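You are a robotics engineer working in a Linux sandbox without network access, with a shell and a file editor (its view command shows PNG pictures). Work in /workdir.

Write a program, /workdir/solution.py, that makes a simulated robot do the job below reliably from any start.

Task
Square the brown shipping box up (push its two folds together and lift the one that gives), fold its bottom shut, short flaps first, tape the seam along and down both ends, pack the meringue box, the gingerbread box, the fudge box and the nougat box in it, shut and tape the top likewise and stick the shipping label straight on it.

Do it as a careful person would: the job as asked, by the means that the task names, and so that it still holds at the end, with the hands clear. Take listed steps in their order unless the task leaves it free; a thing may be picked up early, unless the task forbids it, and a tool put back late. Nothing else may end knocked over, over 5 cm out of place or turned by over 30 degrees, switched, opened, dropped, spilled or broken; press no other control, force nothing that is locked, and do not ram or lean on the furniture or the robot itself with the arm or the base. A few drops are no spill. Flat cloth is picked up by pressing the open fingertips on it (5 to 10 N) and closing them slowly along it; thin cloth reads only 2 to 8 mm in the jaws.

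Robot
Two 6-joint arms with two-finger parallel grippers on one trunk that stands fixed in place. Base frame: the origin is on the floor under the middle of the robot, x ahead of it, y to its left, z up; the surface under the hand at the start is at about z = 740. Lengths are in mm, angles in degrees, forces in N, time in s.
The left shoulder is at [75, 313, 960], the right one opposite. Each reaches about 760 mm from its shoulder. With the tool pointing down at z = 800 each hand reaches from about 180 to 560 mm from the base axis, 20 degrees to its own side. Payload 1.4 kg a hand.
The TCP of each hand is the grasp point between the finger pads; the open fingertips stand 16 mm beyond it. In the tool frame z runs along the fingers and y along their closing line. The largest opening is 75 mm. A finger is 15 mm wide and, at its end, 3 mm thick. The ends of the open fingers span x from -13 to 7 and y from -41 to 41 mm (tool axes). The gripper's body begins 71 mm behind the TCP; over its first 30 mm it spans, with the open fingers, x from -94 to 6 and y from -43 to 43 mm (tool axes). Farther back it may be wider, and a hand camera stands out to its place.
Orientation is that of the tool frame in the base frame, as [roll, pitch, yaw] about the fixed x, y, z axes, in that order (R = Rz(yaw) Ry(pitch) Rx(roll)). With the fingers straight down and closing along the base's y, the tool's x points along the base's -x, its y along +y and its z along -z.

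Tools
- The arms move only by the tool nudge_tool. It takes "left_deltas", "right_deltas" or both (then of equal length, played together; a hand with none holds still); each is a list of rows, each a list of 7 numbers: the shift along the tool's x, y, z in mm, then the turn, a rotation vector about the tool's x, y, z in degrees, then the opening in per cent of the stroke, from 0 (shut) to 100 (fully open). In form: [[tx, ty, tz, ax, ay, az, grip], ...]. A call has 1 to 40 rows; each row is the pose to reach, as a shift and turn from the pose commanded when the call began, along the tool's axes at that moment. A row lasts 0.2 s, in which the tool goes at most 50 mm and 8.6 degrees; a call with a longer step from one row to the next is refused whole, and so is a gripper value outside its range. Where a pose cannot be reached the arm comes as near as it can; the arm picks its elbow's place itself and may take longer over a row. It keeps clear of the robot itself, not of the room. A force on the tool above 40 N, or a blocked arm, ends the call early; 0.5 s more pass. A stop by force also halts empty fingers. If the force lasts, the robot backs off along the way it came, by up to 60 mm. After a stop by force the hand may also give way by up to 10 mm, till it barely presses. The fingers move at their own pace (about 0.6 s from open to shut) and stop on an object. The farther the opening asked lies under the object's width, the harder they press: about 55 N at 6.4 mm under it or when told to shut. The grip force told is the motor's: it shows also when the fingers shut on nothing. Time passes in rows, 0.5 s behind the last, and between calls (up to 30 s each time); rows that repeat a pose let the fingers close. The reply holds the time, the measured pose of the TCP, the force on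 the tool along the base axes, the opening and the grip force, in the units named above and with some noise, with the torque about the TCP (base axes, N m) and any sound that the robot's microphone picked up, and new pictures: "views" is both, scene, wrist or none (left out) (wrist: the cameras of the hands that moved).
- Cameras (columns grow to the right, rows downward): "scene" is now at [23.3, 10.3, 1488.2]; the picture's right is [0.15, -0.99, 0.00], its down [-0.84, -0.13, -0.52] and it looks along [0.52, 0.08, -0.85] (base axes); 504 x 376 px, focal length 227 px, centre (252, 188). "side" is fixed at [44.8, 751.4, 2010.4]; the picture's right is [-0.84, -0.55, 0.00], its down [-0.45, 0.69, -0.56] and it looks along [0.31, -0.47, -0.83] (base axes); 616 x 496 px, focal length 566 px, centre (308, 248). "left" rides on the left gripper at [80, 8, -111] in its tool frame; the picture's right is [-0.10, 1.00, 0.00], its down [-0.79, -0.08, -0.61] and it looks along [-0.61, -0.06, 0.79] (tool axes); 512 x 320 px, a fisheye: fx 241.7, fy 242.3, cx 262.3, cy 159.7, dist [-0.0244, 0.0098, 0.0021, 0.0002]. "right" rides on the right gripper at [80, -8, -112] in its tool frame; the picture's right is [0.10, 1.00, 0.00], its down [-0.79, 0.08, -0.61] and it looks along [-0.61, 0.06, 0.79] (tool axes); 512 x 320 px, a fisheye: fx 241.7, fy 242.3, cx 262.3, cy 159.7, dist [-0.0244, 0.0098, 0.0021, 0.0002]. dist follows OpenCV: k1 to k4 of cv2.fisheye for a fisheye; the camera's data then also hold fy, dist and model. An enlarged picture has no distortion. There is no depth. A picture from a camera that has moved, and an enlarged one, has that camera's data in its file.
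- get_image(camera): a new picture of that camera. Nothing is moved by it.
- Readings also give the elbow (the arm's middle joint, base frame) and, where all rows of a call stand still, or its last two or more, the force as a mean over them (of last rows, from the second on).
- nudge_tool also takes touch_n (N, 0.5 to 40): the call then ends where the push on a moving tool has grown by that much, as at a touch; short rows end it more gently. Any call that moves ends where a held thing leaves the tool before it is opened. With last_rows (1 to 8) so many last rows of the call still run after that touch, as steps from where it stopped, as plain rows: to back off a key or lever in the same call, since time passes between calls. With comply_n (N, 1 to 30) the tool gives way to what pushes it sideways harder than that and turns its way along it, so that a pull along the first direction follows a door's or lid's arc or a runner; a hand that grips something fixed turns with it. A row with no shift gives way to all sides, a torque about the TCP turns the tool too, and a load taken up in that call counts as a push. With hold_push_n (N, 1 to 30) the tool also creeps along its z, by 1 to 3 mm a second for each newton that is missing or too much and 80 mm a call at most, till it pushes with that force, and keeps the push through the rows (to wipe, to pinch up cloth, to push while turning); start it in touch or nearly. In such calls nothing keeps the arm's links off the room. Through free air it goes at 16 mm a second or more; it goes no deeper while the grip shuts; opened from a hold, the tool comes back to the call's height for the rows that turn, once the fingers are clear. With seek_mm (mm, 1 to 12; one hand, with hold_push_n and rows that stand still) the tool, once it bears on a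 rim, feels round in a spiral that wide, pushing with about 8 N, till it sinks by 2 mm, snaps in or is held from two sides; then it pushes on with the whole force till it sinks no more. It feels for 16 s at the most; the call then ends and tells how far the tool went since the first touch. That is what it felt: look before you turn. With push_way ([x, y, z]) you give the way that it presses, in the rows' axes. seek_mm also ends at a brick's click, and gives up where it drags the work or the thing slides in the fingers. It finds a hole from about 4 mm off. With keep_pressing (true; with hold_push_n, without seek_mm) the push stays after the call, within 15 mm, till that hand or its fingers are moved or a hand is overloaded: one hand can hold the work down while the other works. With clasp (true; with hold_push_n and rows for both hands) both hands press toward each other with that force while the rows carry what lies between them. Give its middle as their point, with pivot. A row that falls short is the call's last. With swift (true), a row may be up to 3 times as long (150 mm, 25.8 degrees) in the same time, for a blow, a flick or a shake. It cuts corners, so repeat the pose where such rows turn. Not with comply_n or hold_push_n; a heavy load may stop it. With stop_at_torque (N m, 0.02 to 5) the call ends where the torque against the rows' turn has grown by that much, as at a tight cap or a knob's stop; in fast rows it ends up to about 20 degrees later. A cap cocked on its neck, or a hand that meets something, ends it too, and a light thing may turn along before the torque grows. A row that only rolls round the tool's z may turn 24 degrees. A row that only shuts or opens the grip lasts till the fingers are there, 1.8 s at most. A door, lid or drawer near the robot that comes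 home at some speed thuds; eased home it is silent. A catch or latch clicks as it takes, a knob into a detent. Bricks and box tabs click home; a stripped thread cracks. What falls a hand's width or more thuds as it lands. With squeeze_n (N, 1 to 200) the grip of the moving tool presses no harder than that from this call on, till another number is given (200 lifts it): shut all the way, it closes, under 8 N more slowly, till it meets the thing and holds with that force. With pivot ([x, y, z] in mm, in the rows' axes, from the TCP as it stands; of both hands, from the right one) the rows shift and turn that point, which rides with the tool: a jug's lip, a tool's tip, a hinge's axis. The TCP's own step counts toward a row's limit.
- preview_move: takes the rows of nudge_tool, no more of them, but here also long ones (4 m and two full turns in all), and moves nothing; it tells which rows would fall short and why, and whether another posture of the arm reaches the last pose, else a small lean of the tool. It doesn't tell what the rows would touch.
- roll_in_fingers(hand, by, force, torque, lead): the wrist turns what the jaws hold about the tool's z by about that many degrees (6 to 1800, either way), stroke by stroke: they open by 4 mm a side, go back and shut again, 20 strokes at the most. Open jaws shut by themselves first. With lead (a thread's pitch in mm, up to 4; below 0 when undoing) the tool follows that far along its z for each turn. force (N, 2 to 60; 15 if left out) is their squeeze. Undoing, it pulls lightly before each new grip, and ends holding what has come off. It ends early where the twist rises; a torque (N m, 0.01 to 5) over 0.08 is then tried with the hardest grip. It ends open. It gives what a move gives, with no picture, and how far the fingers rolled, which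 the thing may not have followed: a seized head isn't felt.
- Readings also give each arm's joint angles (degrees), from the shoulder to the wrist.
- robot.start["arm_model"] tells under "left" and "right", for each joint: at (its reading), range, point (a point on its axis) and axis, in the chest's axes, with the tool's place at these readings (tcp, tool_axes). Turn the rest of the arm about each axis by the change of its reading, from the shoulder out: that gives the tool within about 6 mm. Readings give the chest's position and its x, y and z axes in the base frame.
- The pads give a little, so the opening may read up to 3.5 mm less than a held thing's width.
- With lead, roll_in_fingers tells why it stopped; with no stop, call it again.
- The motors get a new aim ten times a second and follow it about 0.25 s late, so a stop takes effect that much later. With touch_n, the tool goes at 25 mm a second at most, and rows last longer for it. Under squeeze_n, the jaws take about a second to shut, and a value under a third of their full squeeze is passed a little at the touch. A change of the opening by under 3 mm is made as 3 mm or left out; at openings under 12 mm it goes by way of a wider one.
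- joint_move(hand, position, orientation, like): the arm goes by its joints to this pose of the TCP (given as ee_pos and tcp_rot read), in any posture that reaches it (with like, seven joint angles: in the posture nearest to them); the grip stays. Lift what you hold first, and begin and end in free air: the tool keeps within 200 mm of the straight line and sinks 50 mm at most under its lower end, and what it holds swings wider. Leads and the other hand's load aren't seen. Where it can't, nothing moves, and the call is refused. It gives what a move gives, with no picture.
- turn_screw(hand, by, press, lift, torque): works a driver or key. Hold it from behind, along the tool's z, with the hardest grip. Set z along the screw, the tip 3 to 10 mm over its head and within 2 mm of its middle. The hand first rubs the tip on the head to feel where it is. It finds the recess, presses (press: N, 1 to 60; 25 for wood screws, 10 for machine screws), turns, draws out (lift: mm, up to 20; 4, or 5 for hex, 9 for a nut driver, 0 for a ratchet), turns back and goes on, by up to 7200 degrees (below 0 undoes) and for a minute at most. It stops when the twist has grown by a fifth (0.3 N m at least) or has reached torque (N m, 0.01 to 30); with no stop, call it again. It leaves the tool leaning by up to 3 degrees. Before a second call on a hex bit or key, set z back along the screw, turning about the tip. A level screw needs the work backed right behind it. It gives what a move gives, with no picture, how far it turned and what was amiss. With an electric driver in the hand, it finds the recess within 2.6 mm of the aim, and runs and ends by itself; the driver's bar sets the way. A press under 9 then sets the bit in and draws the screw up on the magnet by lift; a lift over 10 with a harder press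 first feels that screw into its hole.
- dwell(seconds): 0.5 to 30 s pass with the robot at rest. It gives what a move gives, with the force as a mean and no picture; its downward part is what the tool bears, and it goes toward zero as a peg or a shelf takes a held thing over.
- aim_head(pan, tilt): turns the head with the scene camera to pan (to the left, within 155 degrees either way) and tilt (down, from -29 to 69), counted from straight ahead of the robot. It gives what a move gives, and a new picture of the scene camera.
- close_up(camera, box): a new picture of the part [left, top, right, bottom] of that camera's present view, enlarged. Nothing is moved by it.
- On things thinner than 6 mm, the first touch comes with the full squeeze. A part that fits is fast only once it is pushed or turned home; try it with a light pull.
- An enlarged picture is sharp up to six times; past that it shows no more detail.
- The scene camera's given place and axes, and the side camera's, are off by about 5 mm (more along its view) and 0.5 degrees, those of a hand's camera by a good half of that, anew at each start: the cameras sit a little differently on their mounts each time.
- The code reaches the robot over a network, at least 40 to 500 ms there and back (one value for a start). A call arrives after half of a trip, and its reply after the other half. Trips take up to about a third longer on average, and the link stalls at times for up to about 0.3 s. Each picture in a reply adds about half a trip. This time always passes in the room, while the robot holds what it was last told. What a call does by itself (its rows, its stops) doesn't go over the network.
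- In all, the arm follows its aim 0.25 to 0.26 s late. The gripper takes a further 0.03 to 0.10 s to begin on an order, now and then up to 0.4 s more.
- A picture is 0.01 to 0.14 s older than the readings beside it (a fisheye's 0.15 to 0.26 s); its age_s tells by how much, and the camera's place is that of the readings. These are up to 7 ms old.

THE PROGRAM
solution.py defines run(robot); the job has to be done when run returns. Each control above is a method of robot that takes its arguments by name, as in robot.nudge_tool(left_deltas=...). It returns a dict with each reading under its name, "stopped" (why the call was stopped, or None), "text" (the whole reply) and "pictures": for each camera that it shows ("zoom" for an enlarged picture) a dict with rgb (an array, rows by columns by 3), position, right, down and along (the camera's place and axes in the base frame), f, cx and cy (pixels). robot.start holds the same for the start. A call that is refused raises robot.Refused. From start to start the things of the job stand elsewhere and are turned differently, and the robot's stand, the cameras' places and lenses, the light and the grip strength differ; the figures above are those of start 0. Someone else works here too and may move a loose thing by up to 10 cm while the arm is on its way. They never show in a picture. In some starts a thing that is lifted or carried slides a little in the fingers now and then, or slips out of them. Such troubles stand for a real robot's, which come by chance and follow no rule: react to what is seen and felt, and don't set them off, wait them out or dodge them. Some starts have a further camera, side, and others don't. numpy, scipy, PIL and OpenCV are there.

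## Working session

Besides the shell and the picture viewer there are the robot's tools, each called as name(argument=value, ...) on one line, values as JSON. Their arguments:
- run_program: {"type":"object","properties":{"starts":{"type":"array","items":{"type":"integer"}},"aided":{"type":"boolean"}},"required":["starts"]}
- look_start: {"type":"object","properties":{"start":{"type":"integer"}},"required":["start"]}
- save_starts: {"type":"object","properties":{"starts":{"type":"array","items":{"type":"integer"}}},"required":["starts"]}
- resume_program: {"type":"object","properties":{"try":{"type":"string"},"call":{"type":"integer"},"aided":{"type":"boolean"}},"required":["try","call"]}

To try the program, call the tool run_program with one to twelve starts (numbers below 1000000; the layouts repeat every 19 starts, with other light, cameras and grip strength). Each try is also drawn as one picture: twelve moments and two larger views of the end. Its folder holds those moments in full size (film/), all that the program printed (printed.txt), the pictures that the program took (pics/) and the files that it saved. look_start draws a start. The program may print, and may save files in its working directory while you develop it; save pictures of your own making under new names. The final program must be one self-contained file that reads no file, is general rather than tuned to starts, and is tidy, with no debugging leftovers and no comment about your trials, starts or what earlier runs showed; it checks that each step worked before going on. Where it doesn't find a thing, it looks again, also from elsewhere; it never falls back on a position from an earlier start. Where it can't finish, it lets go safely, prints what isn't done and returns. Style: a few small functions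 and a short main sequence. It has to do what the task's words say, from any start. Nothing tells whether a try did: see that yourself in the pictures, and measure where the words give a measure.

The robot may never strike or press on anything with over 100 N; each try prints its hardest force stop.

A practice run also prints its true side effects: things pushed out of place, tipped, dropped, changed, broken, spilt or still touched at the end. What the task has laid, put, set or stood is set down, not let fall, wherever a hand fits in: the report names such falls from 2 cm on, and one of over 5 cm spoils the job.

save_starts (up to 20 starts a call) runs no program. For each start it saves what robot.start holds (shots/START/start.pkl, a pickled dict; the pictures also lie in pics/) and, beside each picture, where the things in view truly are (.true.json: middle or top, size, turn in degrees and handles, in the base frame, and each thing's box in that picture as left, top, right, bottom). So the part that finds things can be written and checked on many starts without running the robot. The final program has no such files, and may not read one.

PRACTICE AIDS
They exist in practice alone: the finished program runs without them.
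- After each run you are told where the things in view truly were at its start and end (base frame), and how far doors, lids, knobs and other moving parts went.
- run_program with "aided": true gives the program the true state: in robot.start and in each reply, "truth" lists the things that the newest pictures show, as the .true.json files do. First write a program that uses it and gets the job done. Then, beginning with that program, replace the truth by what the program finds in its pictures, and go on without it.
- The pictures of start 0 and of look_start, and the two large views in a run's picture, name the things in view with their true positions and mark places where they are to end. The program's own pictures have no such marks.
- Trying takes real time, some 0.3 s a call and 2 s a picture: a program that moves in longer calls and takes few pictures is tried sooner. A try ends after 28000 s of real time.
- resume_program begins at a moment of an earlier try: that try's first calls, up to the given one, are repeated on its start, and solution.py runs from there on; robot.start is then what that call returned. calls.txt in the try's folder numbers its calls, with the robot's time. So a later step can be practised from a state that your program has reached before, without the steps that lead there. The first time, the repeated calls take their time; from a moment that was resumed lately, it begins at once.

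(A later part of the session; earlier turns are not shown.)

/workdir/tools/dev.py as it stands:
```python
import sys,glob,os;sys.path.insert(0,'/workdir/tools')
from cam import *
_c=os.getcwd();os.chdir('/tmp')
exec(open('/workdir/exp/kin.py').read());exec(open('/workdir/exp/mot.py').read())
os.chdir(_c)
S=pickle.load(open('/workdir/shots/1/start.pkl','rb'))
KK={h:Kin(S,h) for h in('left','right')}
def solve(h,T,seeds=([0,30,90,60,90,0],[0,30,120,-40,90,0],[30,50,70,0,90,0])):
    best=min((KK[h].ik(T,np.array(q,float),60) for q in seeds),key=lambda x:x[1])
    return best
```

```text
truly, parts that move: brown shipping box left bottom flap turns from 90 (shut) to 0 (open) degrees: 0 at the start, -0.2 to 135.5 on the way, 87.3 at the end; brown shipping box front bottom flap turns from 90 (shut) to 0 (open) degrees: 0 at the start, -0.8 to 64.5 on the way, 48.8 at the end; brown shipping box back bottom flap turns from 90 (shut) to 0 (open) degrees: 0 at the start, -2 to 74.7 on the way, 41.3 at the end; brown shipping box left wall turns from 90 (shut) to 0 (open) degrees: 2 at the start, 2 to 135 on the way, 89.6 at the end; brown shipping box right bottom flap turns from 90 (shut) to 0 (open) degrees: -0 at the start, -0.1 to 132.1 on the way, 86.8 at the end; brown shipping box back wall turns from 90 (shut) to 0 (open) degrees: 178 at the start, 45 to 178 on the way, 90.4 at the end; brown shipping box left top flap turns from 90 (shut) to 0 (open) degrees: 0 at the start, 0 to 0 on the way, 0 at the end; brown shipping box front top flap turns from 90 (shut) to 0 (open) degrees: 0 at the start, -0.2 to 1.4 on the way, -0 at the end
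Stopped, because the gun isn't in the fingers. Not done: tape the bottom; put the tape gun back; turn the box over; pack the meringue box; pack the gingerbread box; pack the fudge box; pack the nougat box; fold the top's short flaps; fold the top's long flaps; tape the top; put the tape gun back; stick the label on

start 8: the program ran to its end; ended at 473 s after 232 calls; force stops 0; side effects: none; picture: runs/098_start8/film.png
truly, at the start (base frame, mm): brown shipping box middle [407.0, -79.0, 742.0], turned -77.0 degrees; meringue box middle [457.0, 320.0, 761.0], turned -162.0 degrees; brown shipping box inside top [364.0, -89.0, 823.0], turned -77.0 degrees; gingerbread box middle [483.0, 194.0, 757.0], turned -115.0 degrees; fudge box middle [550.0, -624.0, 755.0], turned 129.0 degrees; nougat box middle [661.0, -557.0, 754.0], turned -11.0 degrees; shipping label middle [643.0, 171.0, 815.0], turned -95.0 degrees; brown shipping box back bottom flap middle [354.0, -256.0, 751.0], turned to 0.0 degrees (shut 90.0, open 0.0); short toadstool stem middle [448.0, -770.0, 777.0], turned -90.0 degrees; brown shipping box back wall middle [443.0, -235.0, 751.0], turned to 178.0 degrees (shut 90.0, open 0.0)
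truly, at the end (base frame, mm): brown shipping box middle [335.0, -69.0, 871.0], turned -76.0 degrees; meringue box middle [457.0, 320.0, 761.0], turned -162.0 degrees; brown shipping box inside top [415.0, -50.0, 916.0], turned -76.0 degrees; gingerbread box middle [483.0, 194.0, 757.0], turned -115.0 degrees; fudge box middle [550.0, -624.0, 755.0], turned 129.0 degrees; nougat box middle [661.0, -557.0, 754.0], turned -11.0 degrees; shipping label middle [643.0, 171.0, 815.0], turned -95.0 degrees; brown shipping box right wall middle [443.0, -161.0, 871.0], turned to 87.6 degrees (shut 90.0, open 0.0); brown shipping box right bottom flap middle [434.0, -122.0, 924.0], turned to 81.2 degrees (shut 90.0, open 0.0); brown shipping box front bottom flap middle [334.0, -70.0, 963.0], turned to -1.3 degrees (shut 90.0, open 0.0); short toadstool stem middle [448.0, -770.0, 777.0], turned -90.0 degrees; red tape gun middle [580.0, -407.0, 769.0], turned -8.0 degrees; brown shipping box right top flap middle [442.0, -161.0, 784.0], turned to -0.0 degrees (shut 90.0, open 0.0)
truly, parts that move: brown shipping box back bottom flap turns from 90 (shut) to 0 (open) degrees: 0 at the start, -2 to 2.4 on the way, -1.4 at the end; brown shipping box back wall turns from 90 (shut) to 0 (open) degrees: 178 at the start, 45 to 178 on the way, 92.4 at the end; brown shipping box left wall turns from 90 (shut) to 0 (open) degrees: 2 at the start, 2 to 135 on the way, 87.6 at the end; brown shipping box left bottom flap turns from 90 (shut) to 0 (open) degrees: 0 at the start, 0 to 137.6 on the way, 83.1 at the end; brown shipping box front bottom flap turns from 90 (shut) to 0 (open) degrees: 0 at the start, -2.1 to 0.1 on the way, -1.3 at the end; brown shipping box left top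 flap turns from 90 (shut) to 0 (open) degrees: 0 at the start, 0 to 0 on the way, 0 at the end; brown shipping box front top flap turns from 90 (shut) to 0 (open) degrees: 0 at the start, 0 to 1.4 on the way, 0.8 at the end; brown shipping box back top flap turns from 90 (shut) to 0 (open) degrees: 0 at the start, -0.1 to 0.7 on the way, 0.7 at the end
Stopped, because the short flaps don't stay in. Not done: fold the bottom's short flaps; fold the bottom's long flaps; tape the bottom; put the tape gun back; turn the box over; pack the meringue box; pack the gingerbread box; pack the fudge box; pack the nougat box; fold the top's short flaps; fold the top's long flaps; tape the top; put the tape gun back; stick the label on

start 9: the program ran to its end; ended at 1544 s after 834 calls; force stops 1, the hardest at 43 N; side effects: none; picture: runs/098_start9/film.png
truly, at the start (base frame, mm): meringue box middle [348.0, 360.0, 761.0], turned 153.0 degrees; brown shipping box inside top [445.0, 144.0, 823.0], turned -124.0 degrees; gingerbread box middle [450.0, 482.0, 757.0], turned -101.0 degrees; fudge box middle [316.0, -409.0, 755.0], turned -31.0 degrees; nougat box middle [451.0, -369.0, 754.0], turned 155.0 degrees; shipping label middle [647.0, 377.0, 815.0], turned -62.0 degrees; brown shipping box left bottom flap middle [426.0, 193.0, 748.0], turned to 0.0 degrees (shut 90.0, open 0.0); brown shipping box front bottom flap middle [406.0, 170.0, 742.0], turned to 0.0 degrees (shut 90.0, open 0.0); short toadstool stem middle [398.0, -570.0, 777.0], turned -90.0 degrees; brown shipping box left wall middle [498.0, 145.0, 748.0], turned to 2.0 degrees (shut 90.0, open 0.0); chocolate fir middle [498.0, -570.0, 795.0], turned -90.0 degrees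; tall toadstool stem middle [448.0, -620.0, 788.0], turned -90.0 degrees; brown shipping box back bottom flap middle [317.0, 37.0, 751.0], turned to 0.0 degrees (shut 90.0, open 0.0); short toadstool stem middle [398.0, -670.0, 777.0], turned -90.0 degrees; chocolate fir middle [498.0, -620.0, 795.0], turned -90.0 degrees; cake pillar middle [548.0, -570.0, 801.0], turned -90.0 degrees
truly, at the end (base frame, mm): brown shipping box middle [332.0, -37.0, 792.0], turned 104.0 degrees; meringue box middle [461.0, -57.0, 768.0], turned 104.0 degrees; brown shipping box inside top [412.0, -18.0, 748.0], turned 104.0 degrees; gingerbread box middle [399.0, -78.0, 764.0], turned 104.0 degrees; fudge box middle [371.0, 34.0, 762.0], turned 104.0 degrees; nougat box middle [451.0, -369.0, 754.0], turned 155.0 degrees; shipping label middle [647.0, 377.0, 815.0], turned -62.0 degrees; short toadstool stem middle [398.0, -570.0, 777.0], turned -90.0 degrees; tall toadstool stem middle [448.0, -620.0, 788.0], turned -90.0 degrees; short toadstool stem middle [398.0, -670.0, 777.0], turned -90.0 degrees; chocolate fir middle [498.0, -570.0, 795.0], turned -90.0 degrees; chocolate fir middle [498.0, -620.0, 795.0], turned -90.0 degrees; cake pillar middle [548.0, -570.0, 801.0], turned -90.0 degrees; drying block middle [473.0, -645.0, 754.0], turned -90.0 degrees; chocolate fir middle [498.0, -670.0, 795.0], turned -90.0 degrees; cake pillar middle [548.0, -620.0, 801.0], turned -90.0 degrees
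truly, parts that move: brown shipping box left bottom flap turns from 90 (shut) to 0 (open) degrees: 0 at the start, -0.4 to 137.1 on the way, 89.7 at the end; brown shipping box front bottom flap turns from 90 (shut) to 0 (open) degrees: 0 at the start, -1.5 to 90.3 on the way, 90 at the end; brown shipping box left wall turns from 90 (shut) to 0 (open) degrees: 2 at the start, 2 to 135 on the way, 89.1 at the end; brown shipping box back bottom flap turns from 90 (shut) to 0 (open) degrees: 0 at the start, -1.9 to 90.3 on the way, 90 at the end; brown shipping box back wall turns from 90 (shut) to 0 (open) degrees: 178 at the start, 45 to 178 on the way, 90.9 at the end; brown shipping box front top flap turns from 90 (shut) to 0 (open) degrees: 0 at the start, -1 to 2.4 on the way, -0.6 at the end; brown shipping box left top flap turns from 90 (shut) to 0 (open) degrees: 0 at the start, -1.1 to 0 on the way, -1.1 at the end; brown shipping box right wall turns from 90 (shut) to 0 (open) degrees: 2 at the start, 2 to 135 on the way, 89.1 at the end
Stopped, because the nougat box isn't where it was. Not done: pack the nougat box; fold the top's short flaps; fold the top's long flaps; tape the top; put the tape gun back; stick the label on

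start 10: the program ran to its end; ended at 1248 s after 713 calls; force stops 0; side effects: order gingerbread is still touched; picture: runs/098_start10/film.png
truly, at the start (base frame, mm): brown shipping box middle [259.0, 146.0, 742.0], turned -82.0 degrees; meringue box middle [219.0, 356.0, 761.0], turned -93.0 degrees; brown shipping box inside top [215.0, 139.0, 823.0], turned -82.0 degrees; gingerbread box middle [304.0, 461.0, 757.0], turned 7.0 degrees; fudge box middle [320.0, -429.0, 755.0], turned 58.0 degrees; nougat box middle [214.0, -408.0, 754.0], turned -58.0 degrees; shipping label middle [483.0, 347.0, 815.0], turned -99.0 degrees; brown shipping box left top flap middle [341.0, 189.0, 748.0], turned to 0.0 degrees (shut 90.0, open 0.0); brown shipping box left wall middle [254.0, 176.0, 748.0], turned to 2.0 degrees (shut 90.0, open 0.0); brown shipping box front top flap middle [349.0, 159.0, 742.0], turned to 0.0 degrees (shut 90.0, open 0.0); red tape gun middle [432.0, -269.0, 769.0], turned -4.0 degrees; brown shipping box left bottom flap middle [168.0, 163.0, 748.0], turned to 0.0 degrees (shut 90.0, open 0.0); brown shipping box front bottom flap middle [169.0, 132.0, 742.0], turned to 0.0 degrees (shut 90.0, open 0.0); label feeder middle [508.0, 343.0, 777.0], turned -99.0 degrees; short toadstool stem middle [298.0, -620.0, 777.0], turned -90.0 degrees; chocolate fir middle [398.0, -620.0, 795.0], turned -90.0 degrees
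truly, at the end (base frame, mm): brown shipping box middle [240.0, 326.0, 793.0], turned 48.0 degrees; meringue box middle [301.0, 248.0, 767.0], turned 50.0 degrees; brown shipping box inside top [301.0, 271.0, 748.0], turned 48.0 degrees; gingerbread box middle [248.0, 471.0, 1018.0], turned 44.0 degrees; fudge box middle [320.0, -429.0, 755.0], turned 58.0 degrees; nougat box middle [214.0, -408.0, 754.0], turned -58.0 degrees; shipping label middle [483.0, 347.0, 815.0], turned -99.0 degrees; brown shipping box front top flap middle [245.0, 322.0, 883.0], turned to 8.3 degrees (shut 90.0, open 0.0); brown shipping box right top flap middle [377.0, 355.0, 880.0], turned to -1.3 degrees (shut 90.0, open 0.0); short toadstool stem middle [298.0, -620.0, 777.0], turned -90.0 degrees; brown shipping box right wall middle [377.0, 354.0, 792.0], turned to 89.4 degrees (shut 90.0, open 0.0); chocolate fir middle [398.0, -620.0, 795.0], turned -90.0 degrees; brown shipping box back top flap middle [364.0, 216.0, 884.0], turned to -1.3 degrees (shut 90.0, open 0.0); tall toadstool stem middle [348.0, -670.0, 788.0], turned -90.0 degrees; brown shipping box left top flap middle [226.0, 187.0, 880.0], turned to -1.3 degrees (shut 90.0, open 0.0); brown shipping box right bottom flap middle [350.0, 324.0, 746.0], turned to 89.7 degrees (shut 90.0, open 0.0)
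truly, parts that move: brown shipping box left top flap turns from 90 (shut) to 0 (open) degrees: 0 at the start, -1.5 to 0 on the way, -1.3 at the end; brown shipping box left wall turns from 90 (shut) to 0 (open) degrees: 2 at the start, 2 to 135 on the way, 89.4 at the end; brown shipping box front top flap turns from 90 (shut) to 0 (open) degrees: 0 at the start, -2.6 to 14.4 on the way, 8.3 at the end; brown shipping box left bottom flap turns from 90 (shut) to 0 (open) degrees: 0 at the start, 0 to 135.7 on the way, 89.7 at the end; brown shipping box front bottom flap turns from 90 (shut) to 0 (open) degrees: 0 at the start, -2.1 to 90.3 on the way, 90 at the end; brown shipping box back wall turns from 90 (shut) to 0 (open) degrees: 178 at the start, 45 to 178 on the way, 90.6 at the end; brown shipping box back top flap turns from 90 (shut) to 0 (open) degrees: 0 at the start, -1.3 to 4.6 on the way, -1.3 at the end; brown shipping box right wall turns from 90 (shut) to 0 (open) degrees: 2 at the start, 2 to 135 on the way, 89.4 at the end
Stopped, because the fingers missed the flap. Not done: pack the gingerbread box; pack the fudge box; pack the nougat box; fold the top's short flaps; fold the top's long flaps; tape the top; put the tape gun back; stick the label on

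start 13: the program ran to its end; ended at 1014 s after 542 calls; force stops 0; side effects: none; picture: runs/098_start13/film.png
truly, at the start (base frame, mm): brown shipping box middle [348.0, 112.0, 742.0], turned -91.0 degrees; meringue box middle [358.0, 338.0, 761.0], turned 76.0 degrees; brown shipping box inside top [303.0, 113.0, 823.0], turned -91.0 degrees; gingerbread box middle [322.0, 454.0, 757.0], turned -146.0 degrees; fudge box middle [290.0, -468.0, 755.0], turned -82.0 degrees; nougat box middle [532.0, -180.0, 754.0], turned -141.0 degrees; shipping label middle [483.0, 300.0, 815.0], turned -90.0 degrees; red tape gun middle [386.0, -304.0, 769.0], turned -2.0 degrees; brown shipping box left wall middle [348.0, 142.0, 748.0], turned to 2.0 degrees (shut 90.0, open 0.0); brown shipping box left bottom flap middle [261.0, 144.0, 748.0], turned to 0.0 degrees (shut 90.0, open 0.0); brown shipping box left top flap middle [435.0, 141.0, 748.0], turned to 0.0 degrees (shut 90.0, open 0.0); brown shipping box front bottom flap middle [256.0, 114.0, 742.0], turned to 0.0 degrees (shut 90.0, open 0.0); label feeder middle [509.0, 300.0, 777.0], turned -90.0 degrees; short toadstool stem middle [348.0, -670.0, 777.0], turned -90.0 degrees; brown shipping box front top flap middle [439.0, 111.0, 742.0], turned to 0.0 degrees (shut 90.0, open 0.0); chocolate fir middle [448.0, -670.0, 795.0], turned -90.0 degrees
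truly, at the end (base frame, mm): brown shipping box middle [404.0, -47.0, 871.0], turned -27.0 degrees; meringue box middle [358.0, 338.0, 761.0], turned 76.0 degrees; brown shipping box inside top [442.0, 26.0, 916.0], turned -27.0 degrees; gingerbread box middle [322.0, 454.0, 757.0], turned -146.0 degrees; fudge box middle [290.0, -468.0, 755.0], turned -82.0 degrees; nougat box middle [555.0, -215.0, 754.0], turned 179.0 degrees; shipping label middle [483.0, 300.0, 815.0], turned -90.0 degrees; short toadstool stem middle [348.0, -670.0, 777.0], turned -90.0 degrees; red tape gun middle [380.0, -301.0, 769.0], turned -1.0 degrees; chocolate fir middle [448.0, -670.0, 795.0], turned -90.0 degrees; tall toadstool stem middle [398.0, -720.0, 788.0], turned -90.0 degrees; cake pillar middle [498.0, -670.0, 801.0], turned -90.0 degrees; chocolate fir middle [448.0, -720.0, 795.0], turned -90.0 degrees; short toadstool stem middle [348.0, -770.0, 777.0], turned -90.0 degrees; label feeder middle [509.0, 300.0, 777.0], turned -90.0 degrees; cake pillar middle [498.0, -720.0, 801.0], turned -90.0 degrees
truly, parts that move: brown shipping box left wall turns from 90 (shut) to 0 (open) degrees: 2 at the start, 2 to 135 on the way, 90.2 at the end; brown shipping box left bottom flap turns from 90 (shut) to 0 (open) degrees: 0 at the start, 0 to 135.5 on the way, 86.5 at the end; brown shipping box left top flap turns from 90 (shut) to 0 (open) degrees: 0 at the start, 0 to 0.1 on the way, 0.1 at the end; brown shipping box front bottom flap turns from 90 (shut) to 0 (open) degrees: 0 at the start, -0.5 to 73.7 on the way, 35.6 at the end; brown shipping box front top flap turns from 90 (shut) to 0 (open) degrees: 0 at the start, -0.5 to 9 on the way, 5.7 at the end; brown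 shipping box back top flap turns from 90 (shut) to 0 (open) degrees: 0 at the start, -2.3 to 3.8 on the way, 3.8 at the end; brown shipping box back wall turns from 90 (shut) to 0 (open) degrees: 178 at the start, 45 to 178 on the way, 89.8 at the end; brown shipping box right top flap turns from 90 (shut) to 0 (open) degrees: -0 at the start, -0 to -0 on the way, 0 at the end
Stopped, because the tape doesn't take. Not done: tape the bottom; put the tape gun back; turn the box over; pack the meringue box; pack the gingerbread box; pack the fudge box; pack the nougat box; fold the top's short flaps; fold the top's long flaps; tape the top; put the tape gun back; stick the label on

start 14: the program ran to its end; ended at 1771 s after 957 calls; force stops 0; side effects: order gun is still touched; picture: runs/098_start14/film.png
truly, at the start (base frame, mm): brown shipping box middle [443.0, 66.0, 742.0], turned -73.0 degrees; meringue box middle [365.0, 276.0, 761.0], turned 91.0 degrees; brown shipping box inside top [400.0, 54.0, 823.0], turned -73.0 degrees; gingerbread box middle [338.0, 400.0, 757.0], turned 29.0 degrees; fudge box middle [324.0, -403.0, 755.0], turned 34.0 degrees; nougat box middle [556.0, -466.0, 754.0], turned -89.0 degrees; shipping label middle [528.0, 296.0, 815.0], turned -108.0 degrees; brown shipping box front bottom flap middle [356.0, 40.0, 742.0], turned to 0.0 degrees (shut 90.0, open 0.0); brown shipping box back bottom flap middle [401.0, -113.0, 751.0], turned to 0.0 degrees (shut 90.0, open 0.0); brown shipping box left bottom flap middle [351.0, 70.0, 748.0], turned to 0.0 degrees (shut 90.0, open 0.0); brown shipping box left wall middle [435.0, 95.0, 748.0], turned to 2.0 degrees (shut 90.0, open 0.0); brown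 shipping box left top flap middle [518.0, 120.0, 748.0], turned to 0.0 degrees (shut 90.0, open 0.0); brown shipping box back wall middle [489.0, -87.0, 751.0], turned to 178.0 degrees (shut 90.0, open 0.0); label feeder middle [553.0, 288.0, 777.0], turned -108.0 degrees; brown shipping box front top flap middle [531.0, 92.0, 742.0], turned to 0.0 degrees (shut 90.0, open 0.0); red tape gun middle [475.0, -263.0, 769.0], turned 3.0 degrees
truly, at the end (base frame, mm): brown shipping box middle [411.0, -87.0, 792.0], turned 156.0 degrees; meringue box middle [510.0, 1.0, 768.0], turned 154.0 degrees; brown shipping box inside top [444.0, -12.0, 748.0], turned 156.0 degrees; gingerbread box middle [481.0, -57.0, 764.0], turned -24.0 degrees; fudge box middle [370.0, -7.0, 762.0], turned 157.0 degrees; nougat box middle [402.0, 41.0, 761.0], turned 157.0 degrees; shipping label middle [528.0, 296.0, 815.0], turned -108.0 degrees; red tape gun middle [207.0, -462.0, 998.0], turned 139.0 degrees; short toadstool stem middle [398.0, -670.0, 777.0], turned -90.0 degrees; chocolate fir middle [498.0, -670.0, 795.0], turned -90.0 degrees; tall toadstool stem middle [448.0, -720.0, 788.0], turned -90.0 degrees; short toadstool stem middle [398.0, -770.0, 777.0], turned -90.0 degrees; chocolate fir middle [498.0, -720.0, 795.0], turned -90.0 degrees; cake pillar middle [548.0, -670.0, 801.0], turned -90.0 degrees; label feeder middle [553.0, 288.0, 777.0], turned -108.0 degrees; drying block middle [473.0, -745.0, 754.0], turned -90.0 degrees
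truly, parts that move: brown shipping box front bottom flap turns from 90 (shut) to 0 (open) degrees: 0 at the start, -1.6 to 90.3 on the way, 90 at the end; brown shipping box back bottom flap turns from 90 (shut) to 0 (open) degrees: 0 at the start, -2.1 to 90.3 on the way, 90 at the end; brown shipping box left bottom flap turns from 90 (shut) to 0 (open) degrees: 0 at the start, 0 to 134.9 on the way, 89.7 at the end; brown shipping box left wall turns from 90 (shut) to 0 (open) degrees: 2 at the start, 2 to 135 on the way, 88.7 at the end; brown shipping box left top flap turns from 90 (shut) to 0 (open) degrees: 0 at the start, -0.3 to 127.3 on the way, 90 at the end; brown shipping box back wall turns from 90 (shut) to 0 (open) degrees: 178 at the start, 45 to 178 on the way, 91.3 at the end; brown shipping box front top flap turns from 90 (shut) to 0 (open) degrees: 0 at the start, -2.1 to 90.3 on the way, 90.1 at the end; brown shipping box back top flap turns from 90 (shut) to 0 (open) degrees: 0 at the start, -0.9 to 90.3 on the way, 90.3 at the end

start 17: the program ran to its end; ended at 1269 s after 601 calls; force stops 0; side effects: none; picture: runs/098_start17/film.png
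truly, at the start (base frame, mm): brown shipping box middle [447.0, 18.0, 742.0], turned -74.0 degrees; meringue box middle [383.0, 218.0, 761.0], turned 115.0 degrees; brown shipping box inside top [404.0, 6.0, 823.0], turned -74.0 degrees; gingerbread box middle [445.0, 365.0, 757.0], turned -175.0 degrees; fudge box middle [447.0, -463.0, 755.0], turned -12.0 degrees; nougat box middle [394.0, -558.0, 754.0], turned -71.0 degrees; shipping label middle [609.0, 227.0, 815.0], turned -103.0 degrees; brown shipping box back bottom flap middle [403.0, -160.0, 751.0], turned to 0.0 degrees (shut 90.0, open 0.0); brown shipping box right bottom flap middle [415.0, -188.0, 745.0], turned to -0.0 degrees (shut 90.0, open 0.0); brown shipping box front bottom flap middle [359.0, -7.0, 742.0], turned to 0.0 degrees (shut 90.0, open 0.0); brown shipping box left bottom flap middle [355.0, 23.0, 748.0], turned to 0.0 degrees (shut 90.0, open 0.0); brown shipping box back wall middle [491.0, -135.0, 751.0], turned to 178.0 degrees (shut 90.0, open 0.0); brown shipping box right wall middle [500.0, -164.0, 745.0], turned to 2.0 degrees (shut 90.0, open 0.0); brown shipping box left wall middle [439.0, 47.0, 748.0], turned to 2.0 degrees (shut 90.0, open 0.0); brown shipping box back top flap middle [579.0, -110.0, 751.0], turned to 0.0 degrees (shut 90.0, open 0.0); brown shipping box right top flap middle [584.0, -140.0, 745.0], turned to -0.0 degrees (shut 90.0, open 0.0)
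truly, at the end (base frame, mm): brown shipping box middle [382.0, -85.0, 792.0], turned 158.0 degrees; meringue box middle [471.0, 229.0, 761.0], turned 107.0 degrees; brown shipping box inside top [412.0, -9.0, 748.0], turned 158.0 degrees; gingerbread box middle [445.0, 365.0, 757.0], turned -175.0 degrees; fudge box middle [447.0, -463.0, 755.0], turned -12.0 degrees; nougat box middle [394.0, -558.0, 754.0], turned -71.0 degrees; shipping label middle [609.0, 227.0, 815.0], turned -103.0 degrees; short toadstool stem middle [448.0, -720.0, 777.0], turned -90.0 degrees; brown shipping box front top flap middle [382.0, -85.0, 884.0], turned to 1.0 degrees (shut 90.0, open 0.0); chocolate fir middle [548.0, -720.0, 795.0], turned -90.0 degrees; tall toadstool stem middle [498.0, -770.0, 788.0], turned -90.0 degrees
truly, parts that move: brown shipping box back bottom flap turns from 90 (shut) to 0 (open) degrees: 0 at the start, -1.9 to 90.3 on the way, 90.1 at the end; brown shipping box right bottom flap turns from 90 (shut) to 0 (open) degrees: -0 at the start, -0 to 133.7 on the way, 89.8 at the end; brown shipping box front bottom flap turns from 90 (shut) to 0 (open) degrees: 0 at the start, -1 to 90.3 on the way, 90.1 at the end; brown shipping box left bottom flap turns from 90 (shut) to 0 (open) degrees: 0 at the start, 0 to 135.2 on the way, 89.8 at the end; brown shipping box back wall turns from 90 (shut) to 0 (open) degrees: 178 at the start, 45 to 178 on the way, 91.3 at the end; brown shipping box right wall turns from 90 (shut) to 0 (open) degrees: 2 at the start, 2 to 135 on the way, 88.7 at the end; brown shipping box left wall turns from 90 (shut) to 0 (open) degrees: 2 at the start, 2 to 135 on the way, 88.7 at the end; brown shipping box back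 top flap turns from 90 (shut) to 0 (open) degrees: 0 at the start, -4.2 to 2.8 on the way, 0.9 at the end
Stopped, because the box can't be made out. Not done: turn the box over; pack the meringue box; pack the gingerbread box; pack the fudge box; pack the nougat box; fold the top's short flaps; fold the top's long flaps; tape the top; put the tape gun back; stick the label on
```

```bash
cd /workdir && wc -l src/* && cat l.sh m.sh mk.sh
```

```text
   94 src/a_geom.py
  118 src/b_vision.py
  546 src/c_robot.py
  113 src/d_a_things.py
  151 src/d_b_box.py
  201 src/e_square.py
   52 src/f_clasp.py
  171 src/g_flaps.py
   98 src/h_gun.py
  152 src/i_tape.py
   77 src/j_pack.py
   89 src/k_label.py
   57 src/m_main.py
 1919 total
#!/bin/bash
# l.sh RUN [grep-pattern] : condensed log
cd /workdir; for d in runs/$1*; do echo "### $d"; grep -E "${2:-^==|MISS|STOP|UNREACH|heard|DONE|route}" $d/log.txt | cut -c1-${W:-200}; tail -n 6 $d/printed.txt | cut -c1-200; done
#!/bin/bash
# m.sh RUN from to [cols height]: montage of dev shots between two call numbers
cd /workdir; d=$(ls -d runs/$1* | head -1); python3 tools/mont.py view/a.png ${4:-5} ${5:-300} $(for f in $d/s/*.png; do n=$((10#$(basename $f .png))); [ $n -ge $2 -a $n -le $3 ] && echo $f; done)
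#!/bin/bash
# [MIN=minutes] mk.sh ['python lines'] : dev build
cd /workdir; cat src/[a-y]_*.py exp/dev.py > solution.py; echo "DEADLINE=$(( $(date +%s) + 60*${MIN:-600} ))" >> solution.py; echo "$1" >> solution.py; python3 -m py_compile solution.py
```

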